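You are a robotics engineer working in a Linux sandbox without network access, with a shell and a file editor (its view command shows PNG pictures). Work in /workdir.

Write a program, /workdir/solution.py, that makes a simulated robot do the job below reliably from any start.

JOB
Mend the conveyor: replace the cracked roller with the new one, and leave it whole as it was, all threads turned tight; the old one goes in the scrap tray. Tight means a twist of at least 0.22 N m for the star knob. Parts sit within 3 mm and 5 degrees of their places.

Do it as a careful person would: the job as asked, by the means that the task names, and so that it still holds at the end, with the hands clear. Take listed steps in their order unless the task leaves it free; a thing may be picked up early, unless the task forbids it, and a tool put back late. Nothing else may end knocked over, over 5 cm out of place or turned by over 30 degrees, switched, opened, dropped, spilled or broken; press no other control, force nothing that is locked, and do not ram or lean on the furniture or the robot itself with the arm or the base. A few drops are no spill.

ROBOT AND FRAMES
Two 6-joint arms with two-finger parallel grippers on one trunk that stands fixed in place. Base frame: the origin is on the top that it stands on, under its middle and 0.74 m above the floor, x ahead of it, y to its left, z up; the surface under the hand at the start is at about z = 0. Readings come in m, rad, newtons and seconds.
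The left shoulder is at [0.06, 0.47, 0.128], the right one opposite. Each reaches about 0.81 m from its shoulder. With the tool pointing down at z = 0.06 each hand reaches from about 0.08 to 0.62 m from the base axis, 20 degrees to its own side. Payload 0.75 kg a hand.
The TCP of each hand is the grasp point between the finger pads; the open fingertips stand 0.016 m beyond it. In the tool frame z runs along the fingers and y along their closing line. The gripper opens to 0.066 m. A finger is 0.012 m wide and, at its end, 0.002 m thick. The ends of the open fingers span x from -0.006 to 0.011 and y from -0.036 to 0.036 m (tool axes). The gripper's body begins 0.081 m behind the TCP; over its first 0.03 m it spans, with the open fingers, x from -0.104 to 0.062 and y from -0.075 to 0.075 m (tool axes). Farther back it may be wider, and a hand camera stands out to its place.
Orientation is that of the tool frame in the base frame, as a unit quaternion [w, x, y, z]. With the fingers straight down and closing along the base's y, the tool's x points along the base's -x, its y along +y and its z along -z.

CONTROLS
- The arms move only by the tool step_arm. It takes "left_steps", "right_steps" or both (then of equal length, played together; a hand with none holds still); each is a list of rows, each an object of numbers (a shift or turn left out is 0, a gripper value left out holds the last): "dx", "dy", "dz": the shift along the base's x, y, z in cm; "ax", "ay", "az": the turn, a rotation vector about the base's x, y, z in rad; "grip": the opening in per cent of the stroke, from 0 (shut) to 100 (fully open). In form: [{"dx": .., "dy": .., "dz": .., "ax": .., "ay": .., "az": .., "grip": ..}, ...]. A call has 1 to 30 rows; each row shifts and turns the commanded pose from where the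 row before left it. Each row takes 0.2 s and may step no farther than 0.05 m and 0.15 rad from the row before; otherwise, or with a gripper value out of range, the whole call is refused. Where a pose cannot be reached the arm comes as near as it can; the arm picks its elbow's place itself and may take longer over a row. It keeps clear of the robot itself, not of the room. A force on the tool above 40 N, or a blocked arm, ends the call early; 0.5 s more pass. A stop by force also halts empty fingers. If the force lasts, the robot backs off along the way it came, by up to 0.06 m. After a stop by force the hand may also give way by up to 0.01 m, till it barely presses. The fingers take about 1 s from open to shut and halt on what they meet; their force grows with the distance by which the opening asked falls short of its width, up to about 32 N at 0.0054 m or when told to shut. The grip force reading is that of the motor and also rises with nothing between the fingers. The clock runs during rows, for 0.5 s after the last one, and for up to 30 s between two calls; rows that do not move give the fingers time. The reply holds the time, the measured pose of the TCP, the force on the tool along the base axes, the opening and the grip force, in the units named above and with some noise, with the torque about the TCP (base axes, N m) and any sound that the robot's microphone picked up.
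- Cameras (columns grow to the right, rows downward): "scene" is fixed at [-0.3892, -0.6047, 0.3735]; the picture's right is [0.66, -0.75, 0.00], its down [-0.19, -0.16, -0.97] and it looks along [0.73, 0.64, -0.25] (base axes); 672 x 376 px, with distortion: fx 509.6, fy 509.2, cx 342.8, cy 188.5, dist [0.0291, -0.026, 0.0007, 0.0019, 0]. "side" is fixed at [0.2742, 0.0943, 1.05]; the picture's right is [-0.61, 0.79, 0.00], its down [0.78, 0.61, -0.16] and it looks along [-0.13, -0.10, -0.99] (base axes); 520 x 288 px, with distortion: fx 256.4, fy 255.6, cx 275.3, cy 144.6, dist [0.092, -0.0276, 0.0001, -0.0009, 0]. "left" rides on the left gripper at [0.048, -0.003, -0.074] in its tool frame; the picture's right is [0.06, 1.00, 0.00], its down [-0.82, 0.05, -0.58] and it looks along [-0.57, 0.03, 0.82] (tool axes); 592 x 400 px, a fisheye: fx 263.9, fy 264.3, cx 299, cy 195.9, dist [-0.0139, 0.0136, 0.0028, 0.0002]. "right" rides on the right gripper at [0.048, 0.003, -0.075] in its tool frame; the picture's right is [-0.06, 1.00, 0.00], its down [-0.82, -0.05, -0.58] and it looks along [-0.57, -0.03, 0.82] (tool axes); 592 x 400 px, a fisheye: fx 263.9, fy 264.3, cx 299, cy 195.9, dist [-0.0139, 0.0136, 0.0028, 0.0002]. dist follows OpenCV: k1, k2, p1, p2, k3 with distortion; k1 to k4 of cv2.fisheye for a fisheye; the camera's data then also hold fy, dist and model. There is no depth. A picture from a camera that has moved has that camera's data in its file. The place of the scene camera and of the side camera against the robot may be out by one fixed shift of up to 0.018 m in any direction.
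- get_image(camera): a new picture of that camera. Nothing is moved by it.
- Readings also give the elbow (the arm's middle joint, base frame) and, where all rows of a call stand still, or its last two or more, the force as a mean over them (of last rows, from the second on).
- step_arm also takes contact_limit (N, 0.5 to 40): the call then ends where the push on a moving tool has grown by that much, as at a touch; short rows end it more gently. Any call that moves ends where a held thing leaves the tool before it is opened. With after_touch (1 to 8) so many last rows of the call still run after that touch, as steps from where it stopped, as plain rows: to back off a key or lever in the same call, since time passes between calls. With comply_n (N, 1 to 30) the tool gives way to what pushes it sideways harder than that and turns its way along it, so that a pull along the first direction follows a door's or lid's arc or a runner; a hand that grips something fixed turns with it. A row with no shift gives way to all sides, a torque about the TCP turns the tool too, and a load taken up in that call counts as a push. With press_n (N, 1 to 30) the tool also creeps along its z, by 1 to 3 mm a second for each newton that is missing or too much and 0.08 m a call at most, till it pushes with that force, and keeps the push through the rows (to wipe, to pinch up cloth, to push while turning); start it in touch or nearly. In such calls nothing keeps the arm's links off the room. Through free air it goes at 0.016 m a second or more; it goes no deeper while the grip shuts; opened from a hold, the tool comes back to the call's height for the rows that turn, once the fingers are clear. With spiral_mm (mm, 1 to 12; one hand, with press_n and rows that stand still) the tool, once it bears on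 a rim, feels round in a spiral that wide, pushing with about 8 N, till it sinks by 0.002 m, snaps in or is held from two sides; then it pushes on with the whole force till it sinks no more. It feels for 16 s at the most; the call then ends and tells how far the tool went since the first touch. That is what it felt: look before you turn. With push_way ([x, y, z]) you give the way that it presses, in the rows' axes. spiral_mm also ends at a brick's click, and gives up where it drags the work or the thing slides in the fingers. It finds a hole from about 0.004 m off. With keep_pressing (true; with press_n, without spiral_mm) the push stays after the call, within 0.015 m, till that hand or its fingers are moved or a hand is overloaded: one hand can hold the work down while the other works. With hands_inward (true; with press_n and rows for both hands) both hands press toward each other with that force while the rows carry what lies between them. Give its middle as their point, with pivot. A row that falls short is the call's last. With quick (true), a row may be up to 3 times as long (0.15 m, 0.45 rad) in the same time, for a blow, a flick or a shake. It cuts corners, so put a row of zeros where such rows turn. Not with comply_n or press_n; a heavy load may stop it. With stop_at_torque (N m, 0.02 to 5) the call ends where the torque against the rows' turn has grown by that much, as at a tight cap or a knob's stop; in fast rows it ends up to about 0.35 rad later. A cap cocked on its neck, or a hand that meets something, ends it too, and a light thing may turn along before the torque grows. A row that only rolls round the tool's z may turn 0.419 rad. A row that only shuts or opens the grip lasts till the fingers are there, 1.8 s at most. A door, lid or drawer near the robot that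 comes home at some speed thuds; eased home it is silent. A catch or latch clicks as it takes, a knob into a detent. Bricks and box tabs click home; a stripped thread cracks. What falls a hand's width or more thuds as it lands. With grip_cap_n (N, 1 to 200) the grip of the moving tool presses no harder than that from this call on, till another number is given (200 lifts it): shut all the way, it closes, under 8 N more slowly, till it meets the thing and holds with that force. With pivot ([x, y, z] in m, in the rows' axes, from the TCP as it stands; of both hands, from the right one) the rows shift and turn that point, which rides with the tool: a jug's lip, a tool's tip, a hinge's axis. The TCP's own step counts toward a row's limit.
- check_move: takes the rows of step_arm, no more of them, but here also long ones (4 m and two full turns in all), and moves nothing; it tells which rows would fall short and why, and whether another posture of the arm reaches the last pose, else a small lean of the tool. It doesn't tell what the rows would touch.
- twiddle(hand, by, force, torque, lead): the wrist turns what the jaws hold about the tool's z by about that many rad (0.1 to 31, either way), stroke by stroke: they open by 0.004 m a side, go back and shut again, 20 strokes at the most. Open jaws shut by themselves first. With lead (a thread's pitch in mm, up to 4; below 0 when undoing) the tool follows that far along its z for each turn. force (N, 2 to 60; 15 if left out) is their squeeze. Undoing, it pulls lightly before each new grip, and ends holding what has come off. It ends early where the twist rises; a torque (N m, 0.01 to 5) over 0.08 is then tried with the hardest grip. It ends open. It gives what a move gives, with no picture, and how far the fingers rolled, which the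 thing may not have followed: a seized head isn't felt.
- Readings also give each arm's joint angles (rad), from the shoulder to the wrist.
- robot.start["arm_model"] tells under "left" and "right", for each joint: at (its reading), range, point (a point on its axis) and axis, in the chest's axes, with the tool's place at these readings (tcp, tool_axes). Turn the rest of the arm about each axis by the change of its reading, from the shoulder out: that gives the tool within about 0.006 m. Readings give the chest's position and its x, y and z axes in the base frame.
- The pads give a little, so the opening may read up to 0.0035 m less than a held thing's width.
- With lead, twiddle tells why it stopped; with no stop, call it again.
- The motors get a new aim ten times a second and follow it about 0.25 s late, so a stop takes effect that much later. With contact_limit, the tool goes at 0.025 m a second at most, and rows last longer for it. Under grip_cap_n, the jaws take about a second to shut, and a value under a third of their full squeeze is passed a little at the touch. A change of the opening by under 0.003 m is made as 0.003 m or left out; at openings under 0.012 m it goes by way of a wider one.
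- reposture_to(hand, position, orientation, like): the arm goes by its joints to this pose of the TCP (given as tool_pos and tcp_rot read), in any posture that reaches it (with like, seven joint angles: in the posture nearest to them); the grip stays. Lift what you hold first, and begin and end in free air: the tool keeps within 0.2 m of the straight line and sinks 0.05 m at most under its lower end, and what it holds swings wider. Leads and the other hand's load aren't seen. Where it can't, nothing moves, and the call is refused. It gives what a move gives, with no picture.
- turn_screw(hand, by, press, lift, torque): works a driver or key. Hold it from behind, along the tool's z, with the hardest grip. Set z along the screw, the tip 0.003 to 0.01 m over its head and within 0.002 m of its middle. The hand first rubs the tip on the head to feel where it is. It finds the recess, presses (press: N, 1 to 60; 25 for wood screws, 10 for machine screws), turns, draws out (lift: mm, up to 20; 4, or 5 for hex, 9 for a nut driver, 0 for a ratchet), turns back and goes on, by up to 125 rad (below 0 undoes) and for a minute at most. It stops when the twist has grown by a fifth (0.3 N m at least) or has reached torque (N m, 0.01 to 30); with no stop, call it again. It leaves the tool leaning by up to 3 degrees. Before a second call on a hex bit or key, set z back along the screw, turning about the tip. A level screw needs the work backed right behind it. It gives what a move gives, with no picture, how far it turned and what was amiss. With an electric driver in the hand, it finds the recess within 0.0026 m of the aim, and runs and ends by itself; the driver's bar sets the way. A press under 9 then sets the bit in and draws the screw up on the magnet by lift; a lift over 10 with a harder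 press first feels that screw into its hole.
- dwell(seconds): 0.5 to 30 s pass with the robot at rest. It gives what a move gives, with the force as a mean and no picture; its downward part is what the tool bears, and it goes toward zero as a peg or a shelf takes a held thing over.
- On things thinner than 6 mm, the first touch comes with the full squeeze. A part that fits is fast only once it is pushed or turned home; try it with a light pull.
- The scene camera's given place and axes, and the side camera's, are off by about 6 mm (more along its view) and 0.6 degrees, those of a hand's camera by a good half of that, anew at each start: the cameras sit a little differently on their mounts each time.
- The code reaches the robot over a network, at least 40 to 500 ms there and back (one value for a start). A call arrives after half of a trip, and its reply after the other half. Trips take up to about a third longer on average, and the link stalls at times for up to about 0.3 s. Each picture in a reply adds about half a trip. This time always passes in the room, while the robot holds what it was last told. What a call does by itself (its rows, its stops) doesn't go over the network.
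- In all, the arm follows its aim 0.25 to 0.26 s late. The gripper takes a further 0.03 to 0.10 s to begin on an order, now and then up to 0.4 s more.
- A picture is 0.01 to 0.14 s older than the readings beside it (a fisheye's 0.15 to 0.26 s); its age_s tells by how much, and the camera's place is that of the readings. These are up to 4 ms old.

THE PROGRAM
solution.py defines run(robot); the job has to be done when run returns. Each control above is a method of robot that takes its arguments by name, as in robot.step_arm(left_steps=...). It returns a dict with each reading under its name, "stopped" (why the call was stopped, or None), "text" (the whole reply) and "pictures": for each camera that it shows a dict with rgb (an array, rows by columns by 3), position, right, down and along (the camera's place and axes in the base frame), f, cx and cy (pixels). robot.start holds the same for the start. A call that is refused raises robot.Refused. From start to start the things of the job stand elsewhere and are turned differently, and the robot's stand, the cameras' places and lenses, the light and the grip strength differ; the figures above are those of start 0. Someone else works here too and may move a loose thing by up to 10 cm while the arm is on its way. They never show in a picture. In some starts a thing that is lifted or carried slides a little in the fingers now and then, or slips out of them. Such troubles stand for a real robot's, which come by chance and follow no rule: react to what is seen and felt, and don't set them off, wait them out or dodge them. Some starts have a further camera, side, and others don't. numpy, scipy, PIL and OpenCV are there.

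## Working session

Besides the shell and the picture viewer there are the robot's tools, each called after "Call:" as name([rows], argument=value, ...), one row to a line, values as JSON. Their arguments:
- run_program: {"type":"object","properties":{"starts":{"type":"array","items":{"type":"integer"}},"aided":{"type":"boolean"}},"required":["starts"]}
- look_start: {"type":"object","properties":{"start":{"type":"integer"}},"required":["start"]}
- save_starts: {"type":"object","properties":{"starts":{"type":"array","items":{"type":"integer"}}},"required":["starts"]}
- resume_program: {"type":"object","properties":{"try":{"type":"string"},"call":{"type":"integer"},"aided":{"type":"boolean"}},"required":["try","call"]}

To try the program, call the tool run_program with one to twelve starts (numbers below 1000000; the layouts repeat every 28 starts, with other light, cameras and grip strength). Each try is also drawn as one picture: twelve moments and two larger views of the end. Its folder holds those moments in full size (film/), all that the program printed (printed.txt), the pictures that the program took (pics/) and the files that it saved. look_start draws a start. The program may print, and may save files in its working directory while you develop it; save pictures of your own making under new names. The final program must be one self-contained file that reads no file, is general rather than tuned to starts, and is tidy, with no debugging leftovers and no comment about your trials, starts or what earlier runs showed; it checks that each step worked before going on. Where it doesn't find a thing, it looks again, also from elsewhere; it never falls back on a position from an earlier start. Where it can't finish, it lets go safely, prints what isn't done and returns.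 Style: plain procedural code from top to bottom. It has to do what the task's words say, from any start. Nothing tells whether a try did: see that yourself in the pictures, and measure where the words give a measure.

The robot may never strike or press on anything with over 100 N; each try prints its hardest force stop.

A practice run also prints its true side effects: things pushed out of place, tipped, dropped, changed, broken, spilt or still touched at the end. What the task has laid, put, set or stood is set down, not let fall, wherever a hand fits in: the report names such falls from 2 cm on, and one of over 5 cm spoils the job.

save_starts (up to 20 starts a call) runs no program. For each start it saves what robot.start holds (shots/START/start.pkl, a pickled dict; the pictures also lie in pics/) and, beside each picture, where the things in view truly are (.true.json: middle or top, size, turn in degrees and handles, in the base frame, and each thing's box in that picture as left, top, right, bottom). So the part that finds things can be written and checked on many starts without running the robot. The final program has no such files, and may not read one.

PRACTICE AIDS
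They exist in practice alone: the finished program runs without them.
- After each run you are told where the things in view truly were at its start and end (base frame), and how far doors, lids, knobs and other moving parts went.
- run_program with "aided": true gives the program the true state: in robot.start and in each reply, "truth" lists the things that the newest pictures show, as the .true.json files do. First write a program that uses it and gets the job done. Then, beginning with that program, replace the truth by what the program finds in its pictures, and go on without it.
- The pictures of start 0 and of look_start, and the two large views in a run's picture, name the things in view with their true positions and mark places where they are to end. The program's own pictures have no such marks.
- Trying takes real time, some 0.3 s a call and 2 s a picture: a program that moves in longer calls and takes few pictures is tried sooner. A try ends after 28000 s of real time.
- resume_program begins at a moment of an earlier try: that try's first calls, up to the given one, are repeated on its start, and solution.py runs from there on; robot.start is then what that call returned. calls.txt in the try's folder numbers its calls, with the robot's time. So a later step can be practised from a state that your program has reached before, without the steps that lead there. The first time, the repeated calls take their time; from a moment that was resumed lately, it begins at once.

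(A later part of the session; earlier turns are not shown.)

```bash
cd /workdir; sed -n 520,1050p src/p4.py
```

```text
    for arm, (more, best, T) in zip(job.arms.values(), views):
        take_error(arm, best, T)
        note('error', arm.name, mm(arm.shift), deg(arm.tilt), mm(job.conveyor[:3, 3]), deg(heading(job.conveyor)))  # DEV
        pics += [aligned(arm, dict(pic, frame=corrected(arm, pic['read']) @ arm.mount)) for pic in more]
    job.bare = np.any([seen & ~coloured for coloured, seen in map(coloured_cells, pics)], 0)
    for x, y in VIEWPOINTS[1:]:
        if cracked_slot(pics) is None:
            pics += look_round(job.active, x, y)
    if cracked_slot(pics) is None:
        raise Trouble('no roller is seen to be cracked')
    return rollers[cracked_slot(pics)], pics


# ---------------------------------------------------------------- taking and laying

def holds(arm, thing):
    return thing.gaps[0] < arm.gap < thing.gaps[1]


def check_hold(arm):
    thing = held_thing()
    if thing and not holds(arm, thing):
        thing.state, thing.pose = 'lost', pose(arm) @ thing.in_hand
        raise Trouble(f'the {thing.name} has left the fingers')


def measure_held(arm, pic, thing):
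    """Sees how the thing lies in the fingers."""
    T, best = inv(arm.mount) @ thing.in_hand, (None, 0, 0)
    middle, others = put(inv(arm.mount), [.003, 0, .01]), moved(inv(pic['frame']), obstacles(thing))
    if thing.kind == 'guide':
        T = slid_to_hole(pic, T)
    for reaches in ((8, 4, 2, 2), (24, 12, 6, 3, 2)):
        spread = np.array(thing.shifts) * (reaches[0] / 8) ** .5
        best = max(best, fit(pic, T, thing.solids, others, spread, middle, reaches), key=lambda f: f[1] * f[2])
        if best[2] > .8:
            break
    note('held', thing.name, best[1], round(best[2], 2), mm(apart(thing.in_hand, arm.mount @ (T if best[0] is None else best[0]))[:3]), deg(apart(thing.in_hand, arm.mount @ (T if best[0] is None else best[0]))[3:]), pic.get('hole', ''), 'is', mm((arm.mount @ (T if best[0] is None else best[0]))[:3, 3]))  # DEV
    if best[1] >= 15 and best[2] > .35:
        T = arm.mount @ best[0]
        # A knob's turn about its own axis does not matter.
        thing.in_hand = T @ level([0, 0, 0], heading(inv(T) @ thing.in_hand) * (thing.kind == 'knob'))


def plan_hold(arm, thing):
    """Chooses how to hold the thing where it lies; gives the tool's pose."""
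    ways = [(S, H, a + b + .1 * sum(length(apart(thing.pose @ S @ H, T)) < .15 for T in thing.missed))
            for S, a in thing.turns for H, b in thing.holds]
    goal = thing.place if thing.state == 'seated' else thing.seat
    if thing.kind == 'guide' and goal is not None:
        # A guide fits one way round only, so the hold has to suit where it goes as well.
        ways = [(S, H, cost + strain(arm, goal @ H)) for S, H, cost in ways]
    S, H, _ = ways[choose(arm, [(thing.pose @ S @ H, cost) for S, H, cost in ways], thing.opening, thing)]
    thing.in_hand = inv(H)
    return thing.pose @ S @ H


def draw_clear(arm, guide):
    """Slides a guide to where the fingers get round it, with their shut tips pressed on its flat leg."""
    def merit(shift):
        way = [frame(s * shift) @ guide.pose for s in (.3, .6, 1)]
        room = room_for([way[-1] @ H for H, _ in guide.holds], hand_points(guide.opening), obstacles(guide)).max()
        return min(room, .015) + 4 * min(room_for(way, surface_points(guide), obstacles(guide)).min(), .002) \
            - .05 * length(shift)

    shift = max([d * turn([0, 0, a])[0] for d in (.03, .05, .08, .11) for a in np.arange(24) * np.pi / 12], key=merit)
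    jaws(arm, 0)
    flat = guide.pose @ ENDWISE[guide.kind == 'fallen guide']
    touches = [flat @ frame([x, -.017, .004], turn([lean, 0, 0])) @ down([0, 0, .017], a)
               for x in (-.05, -.015, .015, .05) for lean in (0, .2, .35) for a in np.arange(4) * np.pi / 2]
    costs = 20 * np.maximum(.003 - room_for([frame(shift) @ T for T in touches], hand_points(0), obstacles(guide)), 0) \
        + [.1 * length(T[:2, 3] - guide.pose[:2, 3]) + .02 * length(T[:2, 2]) for T in touches]
    T = touches[choose(arm, list(zip(touches, costs)), 0, guide)]
    travel(arm, raised(T, .07))
    settle(arm, raised(T, .01), .002)
    lower(arm, T, .004)
    rows = rows_to(arm, arm.aim + joints_for(arm, frame(shift + .01 * unit(shift)) @ pose(arm)) - arm.q, .005)
    play(arm, [row(np.zeros(6))] * 3 + rows, press_n=6, push_way=[0, 0, -1])
    note('drawn', mm(shift), mm(pose(arm)[:3, 3] - T[:3, 3]), arm.force)  # DEV
    guide.pose = frame(apart(T, pose(arm))[:3] * [1, 1, 0]) @ guide.pose
    lift(arm, .06)


def reach_over(arm, thing):
    """Brings the hand, opened for the thing, just over it and sees exactly where it is now."""
    for _ in range(6):
        use(arm)
        if thing.state == 'lost':
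            search(arm, thing)
        elif thing.state == 'seated':
            jaws(arm, thing.opening)
            travel(arm, backed(plan_hold(arm, thing), .045))
            located_picture(arm)
            return
        elif thing.kind == 'leaning guide':
            jaws(arm, thing.opening)
            travel(arm, backed(plan_hold(arm, thing), .07))
            locate_hand(arm, picture(arm), least=100)
            return
        else:
            jaws(arm, OPEN)
            travel(arm, backed(plan_hold(arm, thing), .085))
            if not look_at(arm, thing):
                continue
            T = plan_hold(arm, thing)
            if thing.colour == BLUE and room_for([T], hand_points(thing.opening), obstacles(thing))[0] < -.002:
                draw_clear(arm, thing)
                continue
            jaws(arm, thing.opening)
            travel(arm, backed(T, .045))
            if look_at(arm, thing):
                return
    raise Trouble(f'the {thing.name} is not seen clearly')


def close_round(arm, thing, T):
    """Brings the open fingers down round the thing, to this pose, and grips it."""
    if length(apart(pose(arm), T)[:3]) > .015:
        settle(arm, backed(T, .027), .0015, 3)
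        move(arm, T, .008, free=.003, contact_limit=25)
    settle(arm, T, .0013, 3, free=.006)
    settle(arm, T, .004, 2, free=.006)
    if length(apart(pose(arm), T)[:3]) > .005:
        raise Trouble(f'the fingers do not get round the {thing.name}')
    # The jaws centre the thing and square it; what is left of the miss stays in the hold.
    x, _, z, _, pitch, _ = apart(np.eye(4), inv(pose(arm)) @ T)
    jaws(arm, max(0, thing.gaps[0] - .004))
    if not holds(arm, thing):
        raise Trouble(f'the {thing.name} is not in the fingers')
    return frame([x, 0, z], turn([0, pitch, 0]))


def lift(arm, height):
    move(arm, raised(pose(arm), height), .008, free=.003)
    check_hold(arm)


def grasp(arm, thing):
    """Takes a thing from its seat or from wherever it lies. A hold that fails is shunned the next time."""
    reach_over(arm, thing)
    T = plan_hold(arm, thing)
    thing.missed.append(T)
    if thing.state == 'loose':
        thing.state = 'lost'
    thing.in_hand = close_round(arm, thing, T) @ thing.in_hand
    note('grasped', thing.name, mm(arm.gap), job.reply[arm.name + '_grasp_force'])  # DEV
    thing.state, thing.missed = 'held', []
    lift(arm, thing.clear)
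    if thing.kind in RIGHTING:
        vars(thing).update(RIGHTING[thing.kind])
        lay_aside(arm, thing)
        raise Trouble(f'the {thing.name} had to be righted first')


def lower(arm, T, beyond):
    """Steps down to a pose, and that far beyond it, until the load bears. Gives the height left above the pose."""
    aim, unloaded = pose(arm)[2, 3] - T[2, 3], np.inf
    while True:
        aim -= .004
        stopped = move(arm, raised(T, aim), .005, free=.0022)
        check_hold(arm)
        left, unloaded = pose(arm)[2, 3] - T[2, 3], min(unloaded, arm.force[2])
        note('  lower', mm(aim), mm(apart(T, pose(arm))[:3]), arm.force)  # DEV
        if stopped or aim < -beyond or left - aim > .007 or (left - aim > .002 and arm.force[2] > unloaded + 6):
            return left


def let_go(arm, thing, state, at):
    thing.state, thing.pose = state, at
    play(arm, relax_rows(arm) + [grip_row(thing.opening)])
    move(arm, backed(pose(arm), .045), .012, free=.006)


def righting_cost(arm, thing, T):
    """How awkward it will be to stand a knob up once it is laid down at this pose."""
    axis = moved(T, thing.solids)[0][1][:3, 2]
    if thing.colour != DARK or axis[2] > .9:
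        return 0
    fallen, kind = level(T[:3, 3], np.arctan2(axis[1], axis[0])), KINDS['fallen knob']
    return costs_of(arm, [(fallen @ H, 0) for H, cost in kind['holds'] if not cost], kind['opening'], thing).min()


def aim_load(arm, thing, target):
    """The pose to give the held thing at a target, among those that come to the same."""
    ways = [(target @ S @ inv(thing.in_hand), cost + righting_cost(arm, thing, target @ S)) for S, cost in thing.turns]
    return target @ thing.turns[choose(arm, ways, thing.opening, thing)][0]


def set_down(arm, thing, target):
    """Lowers the held thing until it rests, and lets go. Keeps it and tells so if it comes to rest too high."""
    T = target @ inv(thing.in_hand)
    move(arm, raised(T, .016), .008, free=.006, contact_limit=20)
    left = lower(arm, T, .02)
    note('laid', thing.name, mm(left))  # DEV
    if left > (.03 if thing.kind in RIGHTING else .012):
        lift(arm, .03)
        return False
    at = pose(arm) @ thing.in_hand
    at = level(np.r_[at[:2, 3], target[2, 3]], heading(at))
    let_go(arm, thing, 'lost' if thing.kind in RIGHTING else 'loose', at)
    return True


def choose_place(arm, thing, reserved):
    """Finds a bare place on the table for a part, easy to reach and with room round it; tells whether there is one."""
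    solids = obstacles(thing) + moved(job.conveyor, LEAFLET) + [s for t in reserved for s in moved(t.place, t.solids)]
    local, reach = put(inv(job.conveyor), FLOOR)[..., :2], length(GRID - arm.shoulder[:2])
    free = job.bare & (abs(local) < BENCH - [.03, .05]).all(-1) & (abs(local) > [.085, .125]).any(-1)
    for height in (.003, ROLLER_RADIUS):
        free &= clearance(FLOOR + [0, 0, height], solids) > .001
    free = cv2.distanceTransform(free.astype(np.uint8), cv2.DIST_L2, 5) * CELL
    cells = np.argwhere((free > .01) & (reach > .2) & (reach < .55))
    at = FLOOR[tuple(cells.T)]
    above = np.min([clearance(at + [0, 0, z], solids) - r for z, r in ((.12, .04), (.17, .09), (.27, .09))], 0)
    cost = .02 * length(at - thing.seat[:3, 3]) + .2 * np.maximum(abs(reach[tuple(cells.T)] - .38) - .12, 0) \
        + .15 * np.maximum(.18 - clearance(at + [0, 0, .2], ROBOT[:2]), 0)
    best = -1, 0, None
    for yaw in np.radians([0, 30, -30, 60, -60, 90, -90]) if thing.colour == BLUE else (0,):
        start = level([0, 0, thing.rest], heading(thing.seat) + yaw)
        offsets = np.unique(np.round(put(start, footprint(thing))[:, :2] / CELL).astype(int), axis=0)
        index = np.clip(cells[:, None] + offsets, 0, np.array(free.shape) - 1)
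        room = np.minimum(free[index[..., 0], index[..., 1]].min(1), above)
        merit = np.minimum(room, .028) - cost - .002 * abs(yaw) - (room < .008)
        if len(merit) and merit.max() > best[0]:
            best = merit.max(), room[merit.argmax()], frame(at[merit.argmax()]) @ start
    thing.place = best[2]
    if thing.place is not None: note('place', thing.name, mm(thing.place[:2, 3]), deg(heading(thing.place)), 'room', mm(best[1]), 'merit', mm(best[0]))  # DEV
    return thing.place is not None


def reserve_place(arm, thing):
    reserved = [t for t in job.things if t.place is not None and t.state == 'seated' and t is not thing]
    if not (choose_place(arm, thing, reserved) or choose_place(arm, thing, [])):
        raise Trouble(f'there is no room to lay the {thing.name}')


def place_is_bare(arm, thing):
    """Looks past the held thing whether anything has come to its place."""
    pic = picture(arm)
    measure_held(arm, pic, thing)
    taken = cv2.erode(coloured_cells(pic, in_the_way(pic))[0].astype(np.uint8), np.ones((5, 5))) > 0
    job.bare &= ~taken
    known = room_for([thing.place], surface_points(thing), solids_of('loose'))[0]
    return known > .005 and (clearance(FLOOR[taken] + [0, 0, .01], moved(thing.place, thing.solids)) > .02).all()


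def lay_aside(arm, thing):
    """Lays the held thing at its place on the table, or at another if that will not do."""
    for _ in range(4):
        if thing.place is None:
            reserve_place(arm, thing)
        target = aim_load(arm, thing, thing.place)
        if travel(arm, raised(target, .055) @ inv(thing.in_hand)) and place_is_bare(arm, thing) \
                and set_down(arm, thing, target):
            return
        note('PLACE TAKEN')  # DEV
        job.bare &= length(GRID - thing.place[:2, 3]) > .02
        thing.place = None
    raise Trouble(f'no bare place is found for the {thing.name}')


def bring_home(arm, thing, target):
    """Lowers the held thing onto or into its seat; where it stays too high, feels round for the hole or notch."""
    travel(arm, raised(target, thing.clear + .02) @ inv(thing.in_hand))
    measure_held(arm, located_picture(arm), thing)
    for _ in range(4):
        settle(arm, raised(target, thing.clear + .004) @ inv(thing.in_hand), .002, 3)
        measure_held(arm, located_picture(arm), thing)
        T = target @ inv(thing.in_hand)
        settle(arm, raised(T, thing.clear), .0007, free=.006)
        left = lower(arm, T, .003)
        note('home', thing.name, mm(left), mm(apart(target, pose(arm) @ thing.in_hand)[:3]))  # DEV
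        if HOME < left < thing.rim + HOME:
            play(arm, [row(np.zeros(6))] * 3, press_n=5, spiral_mm=3)
            check_hold(arm)
            T[:2, 3] = pose(arm)[:2, 3]
            left = lower(arm, T, .003)
            note('home FELT', thing.name, mm(left), mm(apart(target, pose(arm) @ thing.in_hand)[:3]))  # DEV
        if left < HOME:
            return
        lift(arm, thing.clear + .004 - left)
    raise Trouble(f'the {thing.name} does not go into its seat')


def sits_home(arm, thing):
    """Looks whether a part that was let go sits in its seat."""
    jaws(arm, OPEN)
    T, quality = measure(located_picture(arm, thing), thing, thing.seat, .003, .005)
    off = apart(thing.seat, T)
    note('check', thing.name, round(quality, 2), mm(off[:3]), deg(off[3:]))  # DEV
    return quality > .5 and length(off[:2]) < .003 and abs(off[2]) < .0035 \
        and (thing.kind == 'knob' or length(off[4:]) < .04)


# ---------------------------------------------------------------- the knobs

HALF_STROKE, THREAD_LENGTH = 2.8, .0062


def along_guide(arm, p):
    """Of the two tool poses here whose camera looks along the guide, the one wound back farther."""
    poses = [down(p, heading(job.conveyor) + a) for a in (-np.pi / 2, np.pi / 2)]
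    rolls = [joints_for(arm, T)[5] * arm.roll_sense for T in poses]
    return poses[np.argmin([r if abs(r) < ROLL_RANGE - .2 else 9 for r in rolls])]


def reach_knob(arm, knob):
    use(arm)
    jaws(arm, OPEN)
    travel(arm, along_guide(arm, put(knob.seat, [0, 0, KNOB_HEIGHT + .05])))


def regrip(arm, knob, angle):
    """Opens, rolls the wrist to this angle, centres the fingers on the knob's head and grips it."""
    if play(arm, relax_rows(arm) + [grip_row(knob.opening)] + relax_rows(arm, .003) + roll_rows(arm, angle)):
        raise Trouble(f'the fingers catch beside the {knob.name}')
    close_round(arm, knob, down(put(knob.pose, [0, 0, KNOB_GRIP]), heading(pose(arm)) + np.pi))


def turn_knob(arm, knob, to, step=.41, **options):
    """Rolls the wrist to this angle with the knob, and keeps count of its height on the thread."""
    before = roll(arm)
    stopped = play(arm, roll_rows(arm, to, step), **options)
    knob.rise = min(knob.rise - (roll(arm) - before) * THREAD_PITCH / (2 * np.pi), THREAD_LENGTH)
    knob.pose = raised(knob.seat, max(knob.rise, 0))
    note('turned', round(roll(arm) - before, 2), 'rise', mm(knob.rise), mm(put(inv(knob.seat), pose(arm)[:3, 3])), 'gap', mm(arm.gap), 'twist', round(arm.twist, 2), 'lag', mm((arm.aim - arm.q)[5] * arm.roll_sense), arm.force)  # DEV
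    return stopped


def comes_off(arm, knob):
    """Pulls lightly at the gripped knob, and lifts it off if it is free."""
    start = pose(arm)
    for pull in (.005, .011):
        move(arm, raised(start, pull), free=0)
        note('pull', mm(pull), mm(pose(arm)[2, 3] - start[2, 3]), arm.force)  # DEV
        if pose(arm)[2, 3] < start[2, 3] + pull / 2 or not holds(arm, knob):
            return False
    knob.state, knob.in_hand = 'held', inv(start) @ down(put(knob.pose, [0, 0, KNOB_GRIP]), heading(start) + np.pi) \
        @ inv(knob.holds[0][0])
    lift(arm, knob.clear - .008)
    return True


def unscrew(arm, knob):
    reach_knob(arm, knob)
    located_picture(arm)
    for _ in range(14):
        regrip(arm, knob, HALF_STROKE)
        turn_knob(arm, knob, -HALF_STROKE)
        if knob.rise > THREAD_LENGTH - .001 and comes_off(arm, knob):
            return
    raise Trouble(f'the {knob.name} does not come off')


def start_thread(arm, knob):
    """Sets the held knob on its stud and turns it until a light pull shows that the thread has taken."""
    start = raised(knob.seat, THREAD_LENGTH)
    for _ in range(4):
        T = along_guide(arm, put(start, [0, 0, KNOB_GRIP]))
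        bring_home(arm, knob, level(start[:3, 3], heading(T @ knob.in_hand)))
        knob.state, knob.rise = 'seated', THREAD_LENGTH
        turn_knob(arm, knob, HALF_STROKE, .2, stop_at_torque=.2)
        if not comes_off(arm, knob):
            return
    raise Trouble(f'the thread of the {knob.name} does not take')


def tighten(arm, knob):
    """Turns on in small steps. Tells whether the knob bore the full twist twice running."""
    firm = 0
    for n in range(20):
        turn_knob(arm, knob, arm.aim[5] * arm.roll_sense + (.015 if firm else .05))
        firm = firm + 1 if arm.twist > KNOB_TWIST else 0
        if firm == 2 or (n > 5 and arm.twist < .1):
            break
    return firm == 2


def screw_down(arm, knob):
    """Runs the knob down its thread, slowly near the end, and tightens it."""
    for _ in range(14):
        regrip(arm, knob, -HALF_STROKE)
        if turn_knob(arm, knob, HALF_STROKE, .41 if knob.rise > .002 else .15, stop_at_torque=.15):
            if roll(arm) > HALF_STROKE - .6:
                regrip(arm, knob, 0.)
            if tighten(arm, knob):
                play(arm, relax_rows(arm) + [grip_row(knob.opening)])
                return lift(arm, .045)
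    raise Trouble(f'the {knob.name} does not get tight')


# ---------------------------------------------------------------- the steps of the job

def take_off(thing):
    arm = job.fitter
    if thing.state == 'lost':
        search(arm, thing)
    if thing.pose[2, 3] > .008:
        (unscrew if thing.kind == 'knob' and thing.state == 'seated' else grasp)(arm, thing)
        lay_aside(arm, thing)


def lies_in_tray(arm, roller):
    inside = abs(put(inv(job.tray.pose), FLOOR)[..., :2]) < [.085, .045]
    area = table_view(picture(arm), .03)[0][inside.all(-1), roller.sought].sum() * CELL ** 2
    note('in tray', round(area * 1e4, 1))  # DEV
    return area > .0005


def scrap(roller):
    arm, tray = nearer_arm(job.tray.pose), job.tray
    grasp(arm, roller)
    for _ in range(5):
        # The tray is first seen from aside, where the roller does not hide it.
        away = unit(job.conveyor[:2, 3] - tray.pose[:2, 3])
        views = [(down(np.r_[tray.pose[:2, 3] + .15 * away, .19], np.arctan2(away[1], away[0]) + a), 0)
                 for a in (-1.5, 1.5)]
        travel(arm, views[choose(arm, views, arm.gap, roller)][0])
        if not look_at(arm, tray):
            continue
        inside = raised(tray.pose, TRAY_FLOOR + ROLLER_RADIUS)
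        travel(arm, raised(aim_load(arm, roller, inside), .065) @ inv(roller.in_hand))
        measure_held(arm, picture(arm), roller)
        if look_at(arm, tray) and set_down(
                arm, roller, aim_load(arm, roller, raised(tray.pose, TRAY_FLOOR + ROLLER_RADIUS))):
            if lies_in_tray(arm, roller):
                return
            roller.state = 'lost'
            break
    raise Trouble(f'the {roller.name} is not in the {tray.name}')


def put_in(thing):
    arm = job.fitter if thing.colour == BLUE else nearer_arm(thing.pose, thing.seat)
    grasp(arm, thing)
    bring_home(arm, thing, aim_load(arm, thing, thing.seat))
    let_go(arm, thing, 'seated', thing.seat)
    if not sits_home(arm, thing):
        thing.state = 'lost'
        raise Trouble(f'the {thing.name} does not sit right')


def put_on(knob):
    arm = job.fitter
    if knob.state == 'seated':
        reach_knob(arm, knob)
        located_picture(arm, knob)
    else:
        grasp(arm, knob)
        start_thread(arm, knob)
    screw_down(arm, knob)
    reach_knob(arm, knob)
    if not sits_home(arm, knob) and knob.rise > .0015:
        take_off(knob)
        raise Trouble(f'the {knob.name} was tight before it was down')


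def free_hand(arm):
    """Lays aside what the hand holds or, failing that, sets it down right here; then opens and draws back."""
    thing = held_thing()
    if thing:
        try:
            lift(arm, .03)
            return lay_aside(arm, thing)
        except Trouble:
            if thing.state == 'held':
                lower(arm, raised(pose(arm), thing.rest - (pose(arm) @ thing.in_hand)[2, 3]), .01)
                thing.state, thing.pose = 'lost', pose(arm) @ thing.in_hand
    play(arm, relax_rows(arm) + [grip_row(min(OPEN, arm.gap + .012))])
    move(arm, backed(pose(arm), .05), .012, free=.006)


def persist(step, thing):
    """Does a step, and begins it anew after a trouble."""
    for attempt in range(8):
        try:
            note('=====', step.__name__, thing.name)  # DEV
            if attempt:
                free_hand(job.active)
            return step(thing)
        except Trouble as trouble:
            note('TROUBLE', trouble)  # DEV
            if attempt == 7:
                raise


def plan_job():
    """Finds all the things and gives the steps of the job."""
    old, pics = survey()
    knobs, guides = [[t for t in job.things if t.kind == kind] for kind in ('knob', 'guide')]
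    old.name, old.sought = 'cracked roller', BROWN
    # It only goes in the tray, so it may also be held aslant.
    old.holds = [(frame([x, 0, 0], turn([0, b, 0])) @ down([0, 0, .008]), 2 * abs(x) + .1 * abs(b))
                 for x in (0, -.02, .02) for b in np.radians([0, 12, -12, 24, -24, 34, -34])]
    new, job.tray = add_thing('new roller', 'roller', sought=YELLOW), add_thing('scrap tray', 'tray')
    new.seat = old.seat
    spot(pics, add_thing('cradle', 'cradle'), 0)
    for thing in (new, job.tray):
        if not spot(pics, thing):
            search(job.active, thing)
    job.fitter = nearer_arm(*[knob.seat for knob in knobs])
    for thing in guides + knobs:
        reserve_place(job.fitter, thing)
    return [(take_off, thing) for thing in knobs + guides] + [(scrap, old), (put_in, new)] \
        + [(put_in, guide) for guide in guides[::-1]] + [(put_on, knob) for knob in knobs[::-1]]


def run(robot):
    set_up(robot)
    job.conveyor, job.things, job.active = None, [], job.arms['right']
    steps = None
    try:
        steps = plan_job()
        while steps:
            persist(*steps[0])
            steps.pop(0)
        print('The conveyor is mended.')
    except (Trouble, robot.Refused) as trouble:
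        print(f'Given up: {trouble}. Not done:',
              ', '.join(f'{step.__name__} {thing.name}'.replace('_', ' ') for step, thing in steps or []) or 'all')
    try:
        if steps:
            free_hand(job.active)
        park(job.active)
    except (Trouble, robot.Refused) as trouble:
        print(f'The hand could not be cleared: {trouble}.')
```

```bash
cd /workdir; cat g1.py; echo -------; cat g2.py; echo ------; cat src/devlib.py; echo -----; cat src/x9.py; echo ----; cat ed.py tt.sh; cat g3.py
```

```text
"""offline cases of lost guides from aided injection runs"""
import sys,glob,pickle,re,time,os,numpy as np
from PIL import Image
exec(''.join(open(f'/workdir/src/{f}.py').read() for f in ('p1','p2','p3','p4')))
LOG=[]
def note(*a): LOG.append(a)
def keep(*a): pass
def mm(v): return np.round(np.array(v)*1000,1).tolist()
def deg(v): return np.round(np.degrees(v),1).tolist()
MID=np.array([0,-.013,.013])
def build(pattern):
    cases=[]
    for run in sorted(glob.glob(f'runs/{pattern}*')):
        d=pickle.load(open(run+'/rec.pkl','rb'));L=open(run+'/o.txt').read().split('\n')
        e=[l for l in L if ' error ' in l][0];m=re.findall(r'\[[^\]]*\]',e);C=level(np.array(eval(m[2]))/1000,np.radians(float(e.split()[-1])))
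        last=None;seen=set()
        for i,l in enumerate(L):
            if 'INJECT drop' in l: last=(int(l.split()[0]),np.array(eval(re.findall(r'\[[^\]]*\]',l)[0]))/1000)
            if 'had to be righted' in l and 'NOT REC' not in l: last=(int(l.split()[0]),None)
            if ' FOUND ' in l and last:
                name=' '.join(l.split()[3:5]);Ks=[K for K in d['kept'] if K['call']>last[0]][:3]
                tr=d['calls'][Ks[0]['call']-1][2]['truth'];G=[t for t in tr if t['name']=='side guide']
                R=[t for t in tr if 'roller' in t['name'] and t['centre'][2]>.04]
                # which is the lost one: not the one that lay still before
                before=[t for t in d['calls'][[K for K in d['kept'] if K['call']<=last[0]][-1]['call']-1][2]['truth'] if t['name']=='side guide']
                found=put(C,np.array(eval(re.findall(r'\[[^\]]*\]',l)[0]))/1000)
                still=[min([length(np.array(g['centre'])-b['centre']) for b in before]+[9]) for g in G]
                k=int(np.argmax(still)) if len(G)==2 else 0
                pics=[]
                for K in Ks:
                    r=d['calls'][K['call']-1][2]
                    if any(length(np.array(t['centre'])-G[k]['centre'])<.002 for t in r['truth'] if t['name']=='side guide'):
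                        pics.append((dict(r['pictures'][K['hand']]),K))
                cases.append(dict(run=run[5:],call=Ks[0]['call'],name=name,C=C,truth=tr,target=G[k],other=G[1-k] if len(G)==2 else None,pics=pics,
                                  last=put(C,last[1]) if last[1] is not None else np.array(G[k]['centre'])+[.01,.01,0],start=d['start']['truth']))
                last=None
    return cases
def stage(c):
    """sets job up as the program would know it, in true coordinates; gives the guide and its pictures"""
    R=[t['centre'] for t in c['start'] if t['name']=='star knob'];mid=np.mean(R,0)*[1,1,0]+[0,.001,0]
    job.conveyor=level(mid);job.things=[];S=job.conveyor@inv(c['C'])
    for y in SLOTS: add_thing('roller','roller',job.conveyor@roller_seat(y))
    for t in c['truth']:
        p=np.array(t.get('centre',[0,0,0]));a=np.radians(t['yaw'])
        if t['name']=='star knob': k=add_thing('knob','knob');k.state,k.pose='loose',level(p*[1,1,0])
        if t['name']=='new roller': k=add_thing('new','roller');k.state,k.pose='loose',level(p,a)
        if t['name']=='scrap tray': k=add_thing('tray','tray');k.state,k.pose='loose',level(p*[1,1,0],a)
    o=c['other']
    if o:
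        k=add_thing('other','guide');k.pose=level(o['centre'],np.radians(o['yaw']+180))@frame(R=turn([-np.radians(o['tilt']),0,0]))@frame(-MID)
        k.state='seated' if abs(o['centre'][2]-.063)<.002 else 'loose'
    g=add_thing(c['name'],'guide',job.conveyor@guide_seat(1 if 'far' in c['name'] else -1));g.state='lost';g.pose=level(put(S,c['last']),heading(g.seat))
    pics=[]
    for p,K in c['pics']:
        pic=prepare(dict(p,rgb=np.array(Image.open(K['file']).convert('RGB'))),K['mount'],K['gap'])
        pic['frame'],pic['read']=S@K['frame'],K['read']
        job.active=SimpleNamespace(mount=K['mount'],name=K['hand'])
        T=see_conveyor(job.active,pic,None,100);pic['located']=T is not None
        pics.append(pic if T is None else dict(pic,frame=job.conveyor@inv(T)@pic['frame']))
    return g,pics
if __name__=='__main__':
    cases=build('040_');pickle.dump(cases,open('gcases.pkl','wb'))
    for i,c in enumerate(cases): print(i,c['run'],c['call'],c['name'],len(c['pics']),mm(put(inv(c['C']),c['target']['centre'])),c['target']['yaw'],c['target']['tilt'],c['target']['foot_top_z'])
-------
exec(open('g1.py').read().split("if __name__")[0])
TENTED = frame([0,0,.02113], turn([2.44, 0, 0]))
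def height_map():
    P = FLOOR.reshape(-1, 3) - [0, 0, 90]
    depth = cast(moved(frame([0, 0, -90]), TABLE + obstacles()[len(ROBOT):]), unit(P))[0]
    return cv2.erode((90 + depth * unit(P)[:, 2]).reshape(GRID.shape[:2]).astype(np.float32), np.ones((4, 4)))
SECTION = moved(frame(-MID), GUIDE[:2])
EDGES = np.array([[x, y, z] for x in np.linspace(-.125, .125, 32) for y, z in ((.015, -.013), (.015, .013), (-.015, -.013))])
def blue_rays(pic):
    uv = np.mgrid[:pic['rgb'].shape[1]:3, :pic['rgb'].shape[0]:3].reshape(2, -1).T
    uv = uv[in_sight(pic, uv)]
    ray, eye = rays(pic, uv) @ pic['frame'][:3, :3].T, pic['frame'][:3, 3]
    depth, met = cast(moved(frame(-eye), in_the_way(pic)), ray)
    blue = ramp(colours(pic, sample(pic['image'], uv))[:, BLUE], .3, .7)
    return eye, ray[met != BLUE], depth[met != BLUE], blue[met != BLUE]
def fit_area(views, ground, T, free):
    eye = views[0][0]
    blue = np.concatenate([v[3] for v in views])
    def worth(T):
        covered = np.concatenate([cast(moved(frame(-eye) @ T, SECTION), ray)[0] < depth + .004 for eye, ray, depth, _ in views])
        P = put(T, EDGES)
        gaps = (P[:, 2] - sample(ground, (P[:, 1::-1] - GRID[0, 0, ::-1]) / CELL)).reshape(2, -1).min(1)
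        return blue[covered].sum() / (np.maximum(blue, covered).sum() + 20) - K * abs(gaps).sum()
    best = worth(T)
    for step in (.016, .008, .004, .002, .001):
        x, away = T[:3, 0], unit(T[:3, 3] - eye)
        side = unit(np.cross(x, away))
        moves = [np.r_[v, 0, 0, 0] for v in (side / 2, 2 * x, 2 * away)] + [np.r_[0, 0, 0, v] for v in (5 * away, 10 * side, 25 * x * free)]
        for d in [s * step * d for d in moves for s in (1, -1) if d.any()]:
            for _ in range(4):
                F = frame(T[:3, 3] + d[:3], turn(d[3:]) @ T[:3, :3])
                w = worth(F)
                if w <= best: break
                T, best = F, w
    return best, T
K=2
def guesses_for(pics, thing, floor):
    local = abs(put(inv(job.conveyor), FLOOR)[..., :2])
    possible = (local < [.1, .25]).all(-1) if floor else (local < BENCH + .02).all(-1) & (clearance(FLOOR + [0, 0, .01], moved(job.conveyor, FRAME)) > .005)
    distance = length(GRID - thing.pose[:2, 3])
    cost, guesses = np.where(possible & (distance < .4), np.minimum(distance, .25), 9), []
    for pic in pics:
        hidden_by = [s for s in in_the_way(pic) if not floor or s[3] == thing.colour]
        view = table_view(pic, floor + .013, hidden_by)[0]
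        scores, yaws = match(view, thing.solids, {thing.colour: thing.sought}, thing.yaws)
        for _ in range(2):
            cell = np.unravel_index((scores - cost).argmax(), scores.shape)
            if scores[cell] > .2:
                guesses.append((scores[cell] - cost[cell], pic, level(np.r_[GRID[cell], floor], yaws[cell])))
            scores[length(GRID - GRID[cell]) < .13] = 0
    return guesses
def find(pics, g):
    ground = height_map(); out = []; V=[blue_rays(p) for p in pics]
    for floor in (0, .055):
        for score, pic, G in sorted(guesses_for(pics, g, floor),key=lambda g:-g[0])[:2]:
            G = G @ frame(MID); view=[]
            for eye, ray, depth, blue in V:
                near = cast(moved(frame(-eye) @ G, [box([-.22, -.04, -.04], [.22, .04, .04])]), ray)[1] > 0
                view.append((eye, ray[near], depth[near], blue[near]))
            for kind, a in (('guide', 0), ('fallen', -np.pi / 2), ('tent', 2.44)):
                for end in (0, np.pi):
                    for pitch in (0, .3, -.3) if floor else (0,):
                        T = G @ frame([0, 0, -.01 * (kind == 'tent')], turn([0, pitch, 0]) @ turn([0, 0, end]) @ turn([a, 0, 0]))
                        w, T = fit_area(view, ground, T, floor > 0)
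                        out.append((w, kind if not floor else 'lean-'+kind, T, score))
    return sorted(out, key=lambda o: -o[0])
if __name__=='__main__':
    cases=pickle.load(open('gcases.pkl','rb'))
    for i in map(int,sys.argv[1:]):
        c=cases[i];g,pics=stage(c);t0=time.time()
        pics=[p for p in pics if p['located']][:int(os.environ.get('N',1))] or pics[:1];out=find(pics,g);seen=[]
        print(i,'tilt',c['target']['tilt'],'z',c['target']['centre'][2],'loc',[p['located'] for p in pics],'%.1fs'%(time.time()-t0),flush=True)
        for w,kind,T,score in out:
            k=kind[:4]
            if k in seen: continue
            seen.append(k)
            print('    %-11s %.3f sc %.2f'%(kind,w,score),mm(T[:3,3]-c['target']['centre']),'tilt',deg(np.arccos(T[2,2])),'pitch',deg(np.arcsin(T[2,0])))
------

# ---- development only
import pickle as _pk, glob as _glob, os as _os, time as _time
from PIL import Image as _Im
RESUME=None
_out=[]
def note(*a):
    if not _out: _out.append(open('o.txt','w'))
    print(len(getattr(job.robot,'calls',[])),round(job.reply['time'],1),*a,file=_out[0],flush=True)
def mm(v): return np.round(np.array(v)*1000,1).tolist()
def deg(v): return np.round(np.degrees(v),1).tolist()
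_kept=[]
def keep(arm,pic):
    assert len(_kept)<110,'too many pictures'
    _kept.append(dict(call=len(job.robot.calls),file=job.robot.calls[-1][3][arm.name],hand=arm.name,frame=pic['frame'],mount=arm.mount,gap=arm.gap,read=arm.read,q=arm.q))
    pic['kept']=_kept[-1]
class _Rec:
    def __init__(s,robot):
        s.robot=robot;s.Refused=robot.Refused;s.calls=[];s.old=[];s.start=robot.start;s.t0=_time.time();s.truth=[]
        if RESUME:
            d=_pk.load(open(f'/workdir/runs/{RESUME[0]}/rec.pkl','rb'));s.start=d['start'];s.old=d['calls'][:RESUME[1]]
    def __getattr__(s,name):
        def call(**kw):
            k=len(s.calls)
            if k<len(s.old):
                n,okw,r,files=s.old[k];assert n==name,(k,n,name)
                s.calls.append((n,okw,r,files))
                if isinstance(r,str): raise s.Refused(r)
                r=dict(r);r['pictures']={c:dict(p,rgb=np.array(_Im.open(files[c]).convert('RGB'))) for c,p in r.get('pictures',{}).items()}
                s.truth=r.get('truth',s.truth)
                return r
            try: r=getattr(s.robot,name)(**kw)
            except s.Refused as e:
                s.calls.append((name,kw,str(e),{}));raise
            files={c:_os.path.abspath(max(_glob.glob(f'pics/*_{c}.png'),key=lambda f:int(f[5:].split('_')[0]))) for c in r.get('pictures',{})}
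            s.calls.append((name,kw,dict(r,pictures={c:{a:b for a,b in p.items() if a!='rgb'} for c,p in r.get('pictures',{}).items()}),files))
            s.truth=r.get('truth',s.truth)
            if 'sound' in r.get('text','') or 'heard' in r.get('text',''): note('SOUND',[l for l in r['text'].split('\n') if 'sound' in l or 'heard' in l])
            return r
        return call
_run=run
def run(robot):
    r=_Rec(robot)
    try: _run(r)
    finally:
        _pk.dump(dict(start=r.start,calls=r.calls,kept=_kept),open('rec.pkl','wb'))
        print('real',round(_time.time()-r.t0),'cpu',round(_time.process_time()),'pics',sum(len(c[3]) for c in r.calls))
-----
# fault injection: a guide is let go at a random moment of its way between its seat and its place
def drop_on_way(arm,thing,T,rs):
    sync(arm);way=plan_way(arm,T);marks=[pose(arm)]+way
    cost=np.array([length(apart(a,b)[:3])/.025+length(apart(a,b)[3:])/.13+3 for a,b in zip(marks,marks[1:])])
    cost[0]*=.2;cost[-1]*=.2;i=rs.choice(len(way),p=cost/cost.sum())
    for F in way[:i]: move(arm,F,.025)
    rows=rows_to(arm,joints_for(arm,way[i])+arm.sag,.025);k=rs.randint(len(rows))
    rows=rows[:k+2];rows[k]=dict(rows[k],**grip_row(arm.gap+.006))
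    play(arm,rows);sync(arm)
    thing.state,thing.pose='lost',pose(arm)@thing.in_hand
    note('INJECT drop',thing.name,'leg',i,'of',len(way),mm(put(inv(job.conveyor),thing.pose[:3,3])),deg(heading(thing.pose)))
    raise Trouble('injected')
_done=[];SEED=0
def truth(): return [(mm(put(inv(job.conveyor),x['centre'])),x.get('tilt'),x.get('turn')) for x in job.robot.truth if x['name']=='side guide']
def cycle(k):
    def step(t):
        arm=job.fitter
        if k not in _done:
            rs=np.random.RandomState(int(abs(job.conveyor[:2,3].sum())*1e6)%100000+k+SEED)
            seated=t.state=='seated'
            grasp(arm,t);_done.append(k)
            drop_on_way(arm,t,raised(t.place,.055)@inv(t.in_hand) if seated else raised(t.seat,.041)@inv(t.in_hand),rs)
        if t.state=='lost': search(arm,t)
        note('FOUND',t.name,t.kind,t.state,mm(put(inv(job.conveyor),t.pose[:3,3])),truth())
        if t.state=='seated' or t.kind!='guide' or t.pose[2,3]>.008 or length(t.pose[:2,3]-t.place[:2,3])>.03:
            grasp(arm,t);lay_aside(arm,t)
        note('RECOVERED',t.name)
    return step
def persist(step, thing):
    for attempt in range(8):
        try:
            if attempt: free_hand(job.active)
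            return step(thing)
        except Trouble as trouble:
            note('TROUBLE', trouble)
            if attempt == 7 or 'not found' in str(trouble): raise
def run(robot):
    set_up(robot)
    job.conveyor, job.things, job.active = None, [], job.arms['right']
    s=plan_job();bad=[]
    persist(*s[0]);persist(*s[1])
    for k in range(6):
        if len(_kept)>75: break
        t=s[2+k%2][1]
        if t.name in bad: continue
        try: persist(cycle(k),t)
        except Trouble as e:
            note('NOT RECOVERED',t.name,e,truth());bad.append(t.name);free_hand(job.active)
    park(job.active)
----
def sub(f,a,b,n=1):
    f='/workdir/src/'+f+'.py'
    s=open(f).read(); assert s.count(a)>=1,(f,a); assert n==0 or s.count(a)==1,('many',a); open(f,'w').write(s.replace(a,b))
def swap(f,first,nxt,text):
    """replace from the line that starts with `first` up to the one that starts with `nxt`"""
    f='/workdir/src/'+f+'.py'
    s=open(f).read();i=s.index('\n'+first)+1;j=s.index('\n'+nxt,i)+1
    open(f,'w').write(s[:i]+text.strip('\n')+'\n\n\n'+s[j:])
#!/bin/bash
for r in runs/$1_*; do echo == $r; awk '$1>36' $r/o.txt | grep -E "TROUBLE|FAILED|FELT|PLACE|SHORT|REFUSED|SOUND| spot .* (0\.[5-9][0-9]*|1.0) \[|in seat|STOP.*(force on|blocked|left the)" | cut -c1-150 | head -${2:-14}; done
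exec(open('g2.py').read().split("if __name__")[0].replace('exec(open(\'g1.py\').read().split("','exec(open(\'g1.py\').read().split("if __name__")[0])#') if 0 else open('g2.py').read().rsplit("if __name__",1)[0])
cases=pickle.load(open('gcases.pkl','rb'));ims=[]
for i in (64,71):
    c=cases[i];g,pics=stage(c);t=c['target']
    T=level(t['centre'],np.radians(t['yaw']+180))
    ground=height_map();P=put(T,EDGES)
    print(i,(P[:, 2] - sample(ground, (P[:, 1::-1] - GRID[0, 0, ::-1]) / CELL)).reshape(2, -1).min(1))
    V=[blue_rays(p) for p in pics];view=[]
    for p,(eye, ray, depth, blue) in zip(pics,V):
        near = cast(moved(frame(-eye) @ T, [box([-.22, -.04, -.04], [.22, .04, .04])]), ray)[1] > 0
        view.append((eye, ray[near], depth[near], blue[near]))
        cov=cast(moved(frame(-eye) @ T, SECTION), ray)[0] < depth + .004
        im=p['rgb'].copy();uv=project(p,ray@p['frame'][:3,:3])
        for a,b,k,n in zip(np.round(uv).astype(int),blue,cov,near):
            if n and (b>.5)!=k: cv2.circle(im,tuple(a),1,(255,0,0) if k else (0,255,0),-1)
        ims.append(im)
    w,F=fit_area(view,ground,T,1);print(w,mm(F[:3,3]-T[:3,3]))
    for o in find(pics,g)[:6]: print('   ',o[1],round(o[0],3),round(o[3],2),mm(o[2][:3,3]-T[:3,3]))
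while len(ims)%3: ims.append(ims[0]*0)
Image.fromarray(np.vstack([np.hstack(ims[i:i+3]) for i in range(0,len(ims),3)])).save('v/m.png')
```

```bash
cd /workdir; ls runs | awk -F_ '{print $1}' | uniq -c | tr '\n' ' '; echo; grep -H "left the fingers" runs/0{2,3}*/o.txt | grep TROUBLE | cut -c1-120
```

```text
      1 003       1 004       1 005       2 006       1 007       1 008       1 009       1 010       1 011       1 012       1 013       1 014       1 015      12 016       4 017       3 018       4 019       1 020       1 021       1 022      12 023       1 024      12 025       1 026       6 027      12 028       6 029       4 030       5 031      12 032       8 033       6 034       6 035      12 036       8 037       8 038      12 039       8 040 
runs/023_start66/o.txt:72 140.8 TROUBLE the near knob has left the fingers
runs/023_start66/o.txt:337 529.8 TROUBLE the near guide has left the fingers
runs/027_start0/o.txt:64 132.7 TROUBLE the near knob has left the fingers
runs/027_start0/o.txt:131 267.7 TROUBLE the far knob has left the fingers
runs/027_start1/o.txt:64 131.5 TROUBLE the near knob has left the fingers
runs/027_start1/o.txt:117 246.2 TROUBLE the far knob has left the fingers
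runs/027_start24/o.txt:70 159.6 TROUBLE the near knob has left the fingers
runs/027_start24/o.txt:127 295.2 TROUBLE the far knob has left the fingers
runs/027_start3/o.txt:63 145.2 TROUBLE the near knob has left the fingers
runs/027_start3/o.txt:112 260.7 TROUBLE the far knob has left the fingers
runs/027_start8/o.txt:68 153.3 TROUBLE the near knob has left the fingers
runs/027_start8/o.txt:121 269.0 TROUBLE the far knob has left the fingers
runs/027_start9/o.txt:66 133.4 TROUBLE the near knob has left the fingers
runs/027_start9/o.txt:120 240.8 TROUBLE the far knob has left the fingers
runs/028_start113/o.txt:264 451.3 TROUBLE the far guide has left the fingers
runs/028_start121/o.txt:287 480.4 TROUBLE the near guide has left the fingers
runs/028_start122/o.txt:317 568.1 TROUBLE the near guide has left the fingers
runs/029_start0/o.txt:89 161.7 TROUBLE the near guide has left the fingers
runs/029_start12/o.txt:88 162.3 TROUBLE the near guide has left the fingers
runs/029_start122/o.txt:100 200.0 TROUBLE the near guide has left the fingers
runs/029_start16/o.txt:87 189.7 TROUBLE the near guide has left the fingers
runs/029_start21/o.txt:86 162.6 TROUBLE the near guide has left the fingers
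runs/029_start5/o.txt:91 162.7 TROUBLE the near guide has left the fingers
runs/030_start122/o.txt:93 188.9 TROUBLE the near guide has left the fingers
runs/030_start16/o.txt:85 184.8 TROUBLE the near guide has left the fingers
runs/030_start21/o.txt:85 160.9 TROUBLE the near guide has left the fingers
runs/030_start5/o.txt:91 161.1 TROUBLE the near guide has left the fingers
runs/031_start0/o.txt:93 168.4 TROUBLE the near guide has left the fingers
runs/031_start12/o.txt:83 157.4 TROUBLE the near guide has left the fingers
runs/031_start16/o.txt:90 194.8 TROUBLE the near guide has left the fingers
runs/031_start21/o.txt:87 165.6 TROUBLE the near guide has left the fingers
runs/031_start5/o.txt:91 164.1 TROUBLE the near guide has left the fingers
runs/031_start5/o.txt:129 216.6 TROUBLE the near guide has left the fingers
runs/032_start144/o.txt:168 332.5 TROUBLE the far guide has left the fingers
runs/032_start146/o.txt:357 645.7 TROUBLE the far guide has left the fingers
runs/033_start146/o.txt:212 377.6 TROUBLE the far guide has left the fingers
runs/033_start154/o.txt:109 225.2 TROUBLE the far guide has left the fingers
runs/034_start146/o.txt:199 502.7 TROUBLE the far guide has left the fingers
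runs/035_start157/o.txt:169 333.7 TROUBLE the far guide has left the fingers
runs/036_start172/o.txt:64 140.1 TROUBLE the near knob has left the fingers
runs/036_start172/o.txt:440 733.4 TROUBLE the near knob has left the fingers
runs/036_start174/o.txt:131 258.3 TROUBLE the far knob has left the fingers
runs/036_start177/o.txt:172 343.7 TROUBLE the far guide has left the fingers
runs/037_start5/o.txt:222 408.2 TROUBLE the far knob has left the fingers
runs/037_start6/o.txt:408 985.0 TROUBLE the far knob has left the fingers
runs/037_start6/o.txt:440 1053.4 TROUBLE the far knob has left the fingers
runs/039_start183/o.txt:304 502.7 TROUBLE the near guide has left the fingers
runs/039_start187/o.txt:181 328.5 TROUBLE the far guide has left the fingers
runs/039_start187/o.txt:334 575.9 TROUBLE the near guide has left the fingers
runs/039_start189/o.txt:138 261.5 TROUBLE the near guide has left the fingers
```

```bash
cd /workdir; for x in 028_start113:264 028_start121:287 028_start122:317 032_start144:168 032_start146:357 035_start157:169 036_start177:172 039_start183:304 039_start187:181 039_start187:334 039_start189:138; do r=${x%:*}; c=${x#*:}; echo "== $x"; awk -v c=$c '$1>=c-6 && $1<=c+14' runs/$r/o.txt | grep -E "grasped|travel|TROUBLE|SOUND|in seat|merit (1|0.9)" | cut -c1-190 | head -7; done
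```

```text
== 028_start113:264
260 446.2 grasped far guide 3.4 32.8
262 448.8 travel right cost 0.2 [[71.8, -163.7, 105.0], [333.9, -112.9, 119.9]]
264 451.3 TROUBLE the far guide has left the fingers
268 456.8 travel right cost 0.0 [[69.4, -163.9, 160.4], [70.8, -176.0, 170.0]]
271 462.1 travel right cost 0.0 [[70.9, -178.1, 171.4], [58.5, -165.1, 114.0]]
275 468.6 travel right cost 0.0 [[56.7, -165.4, 112.9], [61.0, -164.9, 90.0]]
== 028_start121:287
283 475.3 grasped near guide 3.4 33.1
285 478.1 travel right cost 0.2 [[206.8, -157.8, 105.0], [266.0, -58.7, 120.8]]
287 480.4 TROUBLE the near guide has left the fingers
291 486.0 travel right cost 0.0 [[206.0, -159.1, 159.9], [207.2, -168.5, 170.0]]
294 491.2 travel right cost 0.0 [[206.9, -168.3, 174.1], [214.0, -180.3, 114.0]]
298 497.5 travel right cost 0.0 [[213.5, -182.8, 111.0], [210.3, -157.8, 90.0]]
== 028_start122:317
312 560.5 grasped near guide 3.3 33.4
314 563.2 travel right cost 0.2 [[169.3, -158.5, 105.0], [225.1, -59.4, 121.7]]
317 568.1 TROUBLE the near guide has left the fingers
321 574.2 travel right cost 0.0 [[215.0, -81.7, 169.4], [214.8, -95.5, 170.0]]
323 577.8 in seat? near guide 0 [0.0, 0.0, 4.0] [0.0, 0.0, 0.0]
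324 580.6 travel right cost 0.0 [[214.9, -96.2, 168.6], [179.4, -119.6, 114.0]]
328 587.4 travel right cost 0.0 [[179.6, -119.3, 115.7], [179.1, -120.2, 90.0]]
== 032_start144:168
163 324.6 grasped far guide 3.2 32.9
165 327.3 travel right cost 0.3 [[233.8, -11.3, 120.0], [256.0, -320.3, 120.0]]
168 332.5 TROUBLE the far guide has left the fingers
172 338.3 travel right cost 0.0 [[245.1, -188.5, 183.0], [246.9, -199.7, 170.0]]
175 347.0 travel right cost 0.0 [[247.0, -199.5, 173.6], [340.0, -380.0, 270.0]]
178 352.5 travel left cost 0.0 [[341.0, 378.5, 263.4], [177.8, -51.9, 99.0]]
== 032_start146:357
353 639.9 grasped far guide 3.1 33.3
355 642.7 travel left cost 0.5 [[-38.6, 198.5, 135.0], [239.6, 14.0, 135.0]]
356 642.7 SOUND ['heard: thud']
357 645.7 TROUBLE the far guide has left the fingers
361 651.2 travel left cost 0.0 [[-39.9, 198.9, 190.0], [-39.4, 209.6, 170.0]]
364 656.8 travel left cost 0.0 [[-39.4, 208.3, 170.7], [-41.1, 199.5, 114.0]]
368 663.6 travel left cost 0.0 [[-40.2, 199.8, 111.0], [-39.9, 199.0, 90.0]]
== 035_start157:169
165 328.5 grasped far guide 3.7 33.2
167 331.2 travel left cost 0.0 [[154.8, 191.9, 90.0], [31.7, 179.6, 90.0]]
169 333.7 TROUBLE the far guide has left the fingers
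173 339.4 travel left cost 0.0 [[155.8, 190.3, 144.1], [131.8, 194.1, 170.0]]
176 350.2 travel left cost 0.0 [[131.6, 192.8, 172.1], [174.1, 197.3, 114.0]]
180 356.3 travel left cost 0.0 [[174.3, 197.1, 111.9], [173.8, 195.9, 90.0]]
== 036_start177:172
167 335.2 grasped far guide 3.2 33.3
169 337.9 travel right cost 0.3 [[379.6, -54.9, 120.0], [99.7, -148.1, 120.0]]
172 343.7 TROUBLE the far guide has left the fingers
176 349.7 travel right cost 0.0 [[174.1, -123.7, 186.5], [175.7, -134.0, 170.0]]
179 366.0 travel right cost 0.0 [[179.7, -138.4, 169.0], [340.0, -380.0, 270.0]]
182 372.2 travel left cost 0.0 [[342.6, 384.4, 271.2], [312.7, -86.8, 96.3]]
== 039_start183:304
299 495.6 grasped near guide 3.3 32.7
301 498.3 travel right cost 0.0 [[142.5, -113.2, 90.0], [226.9, -9.2, 120.3]]
304 502.7 TROUBLE the near guide has left the fingers
308 508.2 travel right cost 0.0 [[208.0, -32.5, 165.1], [208.2, -44.0, 170.0]]
310 511.7 in seat? near guide 0 [0.0, 0.0, 4.0] [0.0, 0.0, 0.0]
310 511.7 spot near guide guide 0 0.84 1.0 merit 1.4 [178.1, -84.0, -2.1] -89.6
310 511.7 spot near guide fallen guide 0 0.84 0.73 merit 1.01 [179.0, -66.1, 26.3] -89.7
== 039_start187:181
176 322.0 grasped far guide 3.2 33.1
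178 324.3 travel left cost 0.3 [[339.5, 19.4, 120.0], [173.9, 225.3, 120.0]]
181 328.5 TROUBLE the far guide has left the fingers
185 333.9 travel left cost 0.0 [[284.0, 88.5, 182.5], [285.7, 100.8, 170.0]]
187 337.6 spot far guide leaning guide 0.04 0.57 0.85 merit 1.02 [312.6, 58.6, 61.0] 90.2
189 369.8 travel left cost 0.0 [[287.4, 100.2, 177.5], [324.7, 98.0, 143.1]]
== 039_start187:334
329 568.6 grasped near guide 3.2 32.4
331 571.3 travel left cost 0.0 [[89.8, 159.6, 90.0], [224.1, 20.1, 119.6]]
334 575.9 TROUBLE the near guide has left the fingers
338 581.3 travel left cost 0.0 [[190.8, 52.6, 161.7], [191.9, 64.2, 170.0]]
340 584.8 spot near guide guide 0 0.71 1.0 merit 1.34 [163.8, 94.3, -0.3] -96.4
340 584.8 spot near guide fallen guide 0 0.72 0.8 merit 1.08 [166.5, 99.3, 15.0] -96.4
340 584.8 spot near guide leaning guide 0 0.6 0.9 merit 1.19 [163.8, 94.3, -0.1] -96.4
== 039_start189:138
136 259.4 grasped near guide 3.4 33.1
138 261.5 TROUBLE the near guide has left the fingers
142 266.7 travel right cost 0.0 [[118.9, -108.0, 156.4], [118.7, -120.1, 170.0]]
144 270.1 in seat? near guide 0.98 [-0.2, 0.4, -0.1] [-0.5, -0.1, -0.1]
146 272.8 travel right cost 0.0 [[120.1, -122.5, 168.2], [117.6, -105.7, 123.8]]
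```

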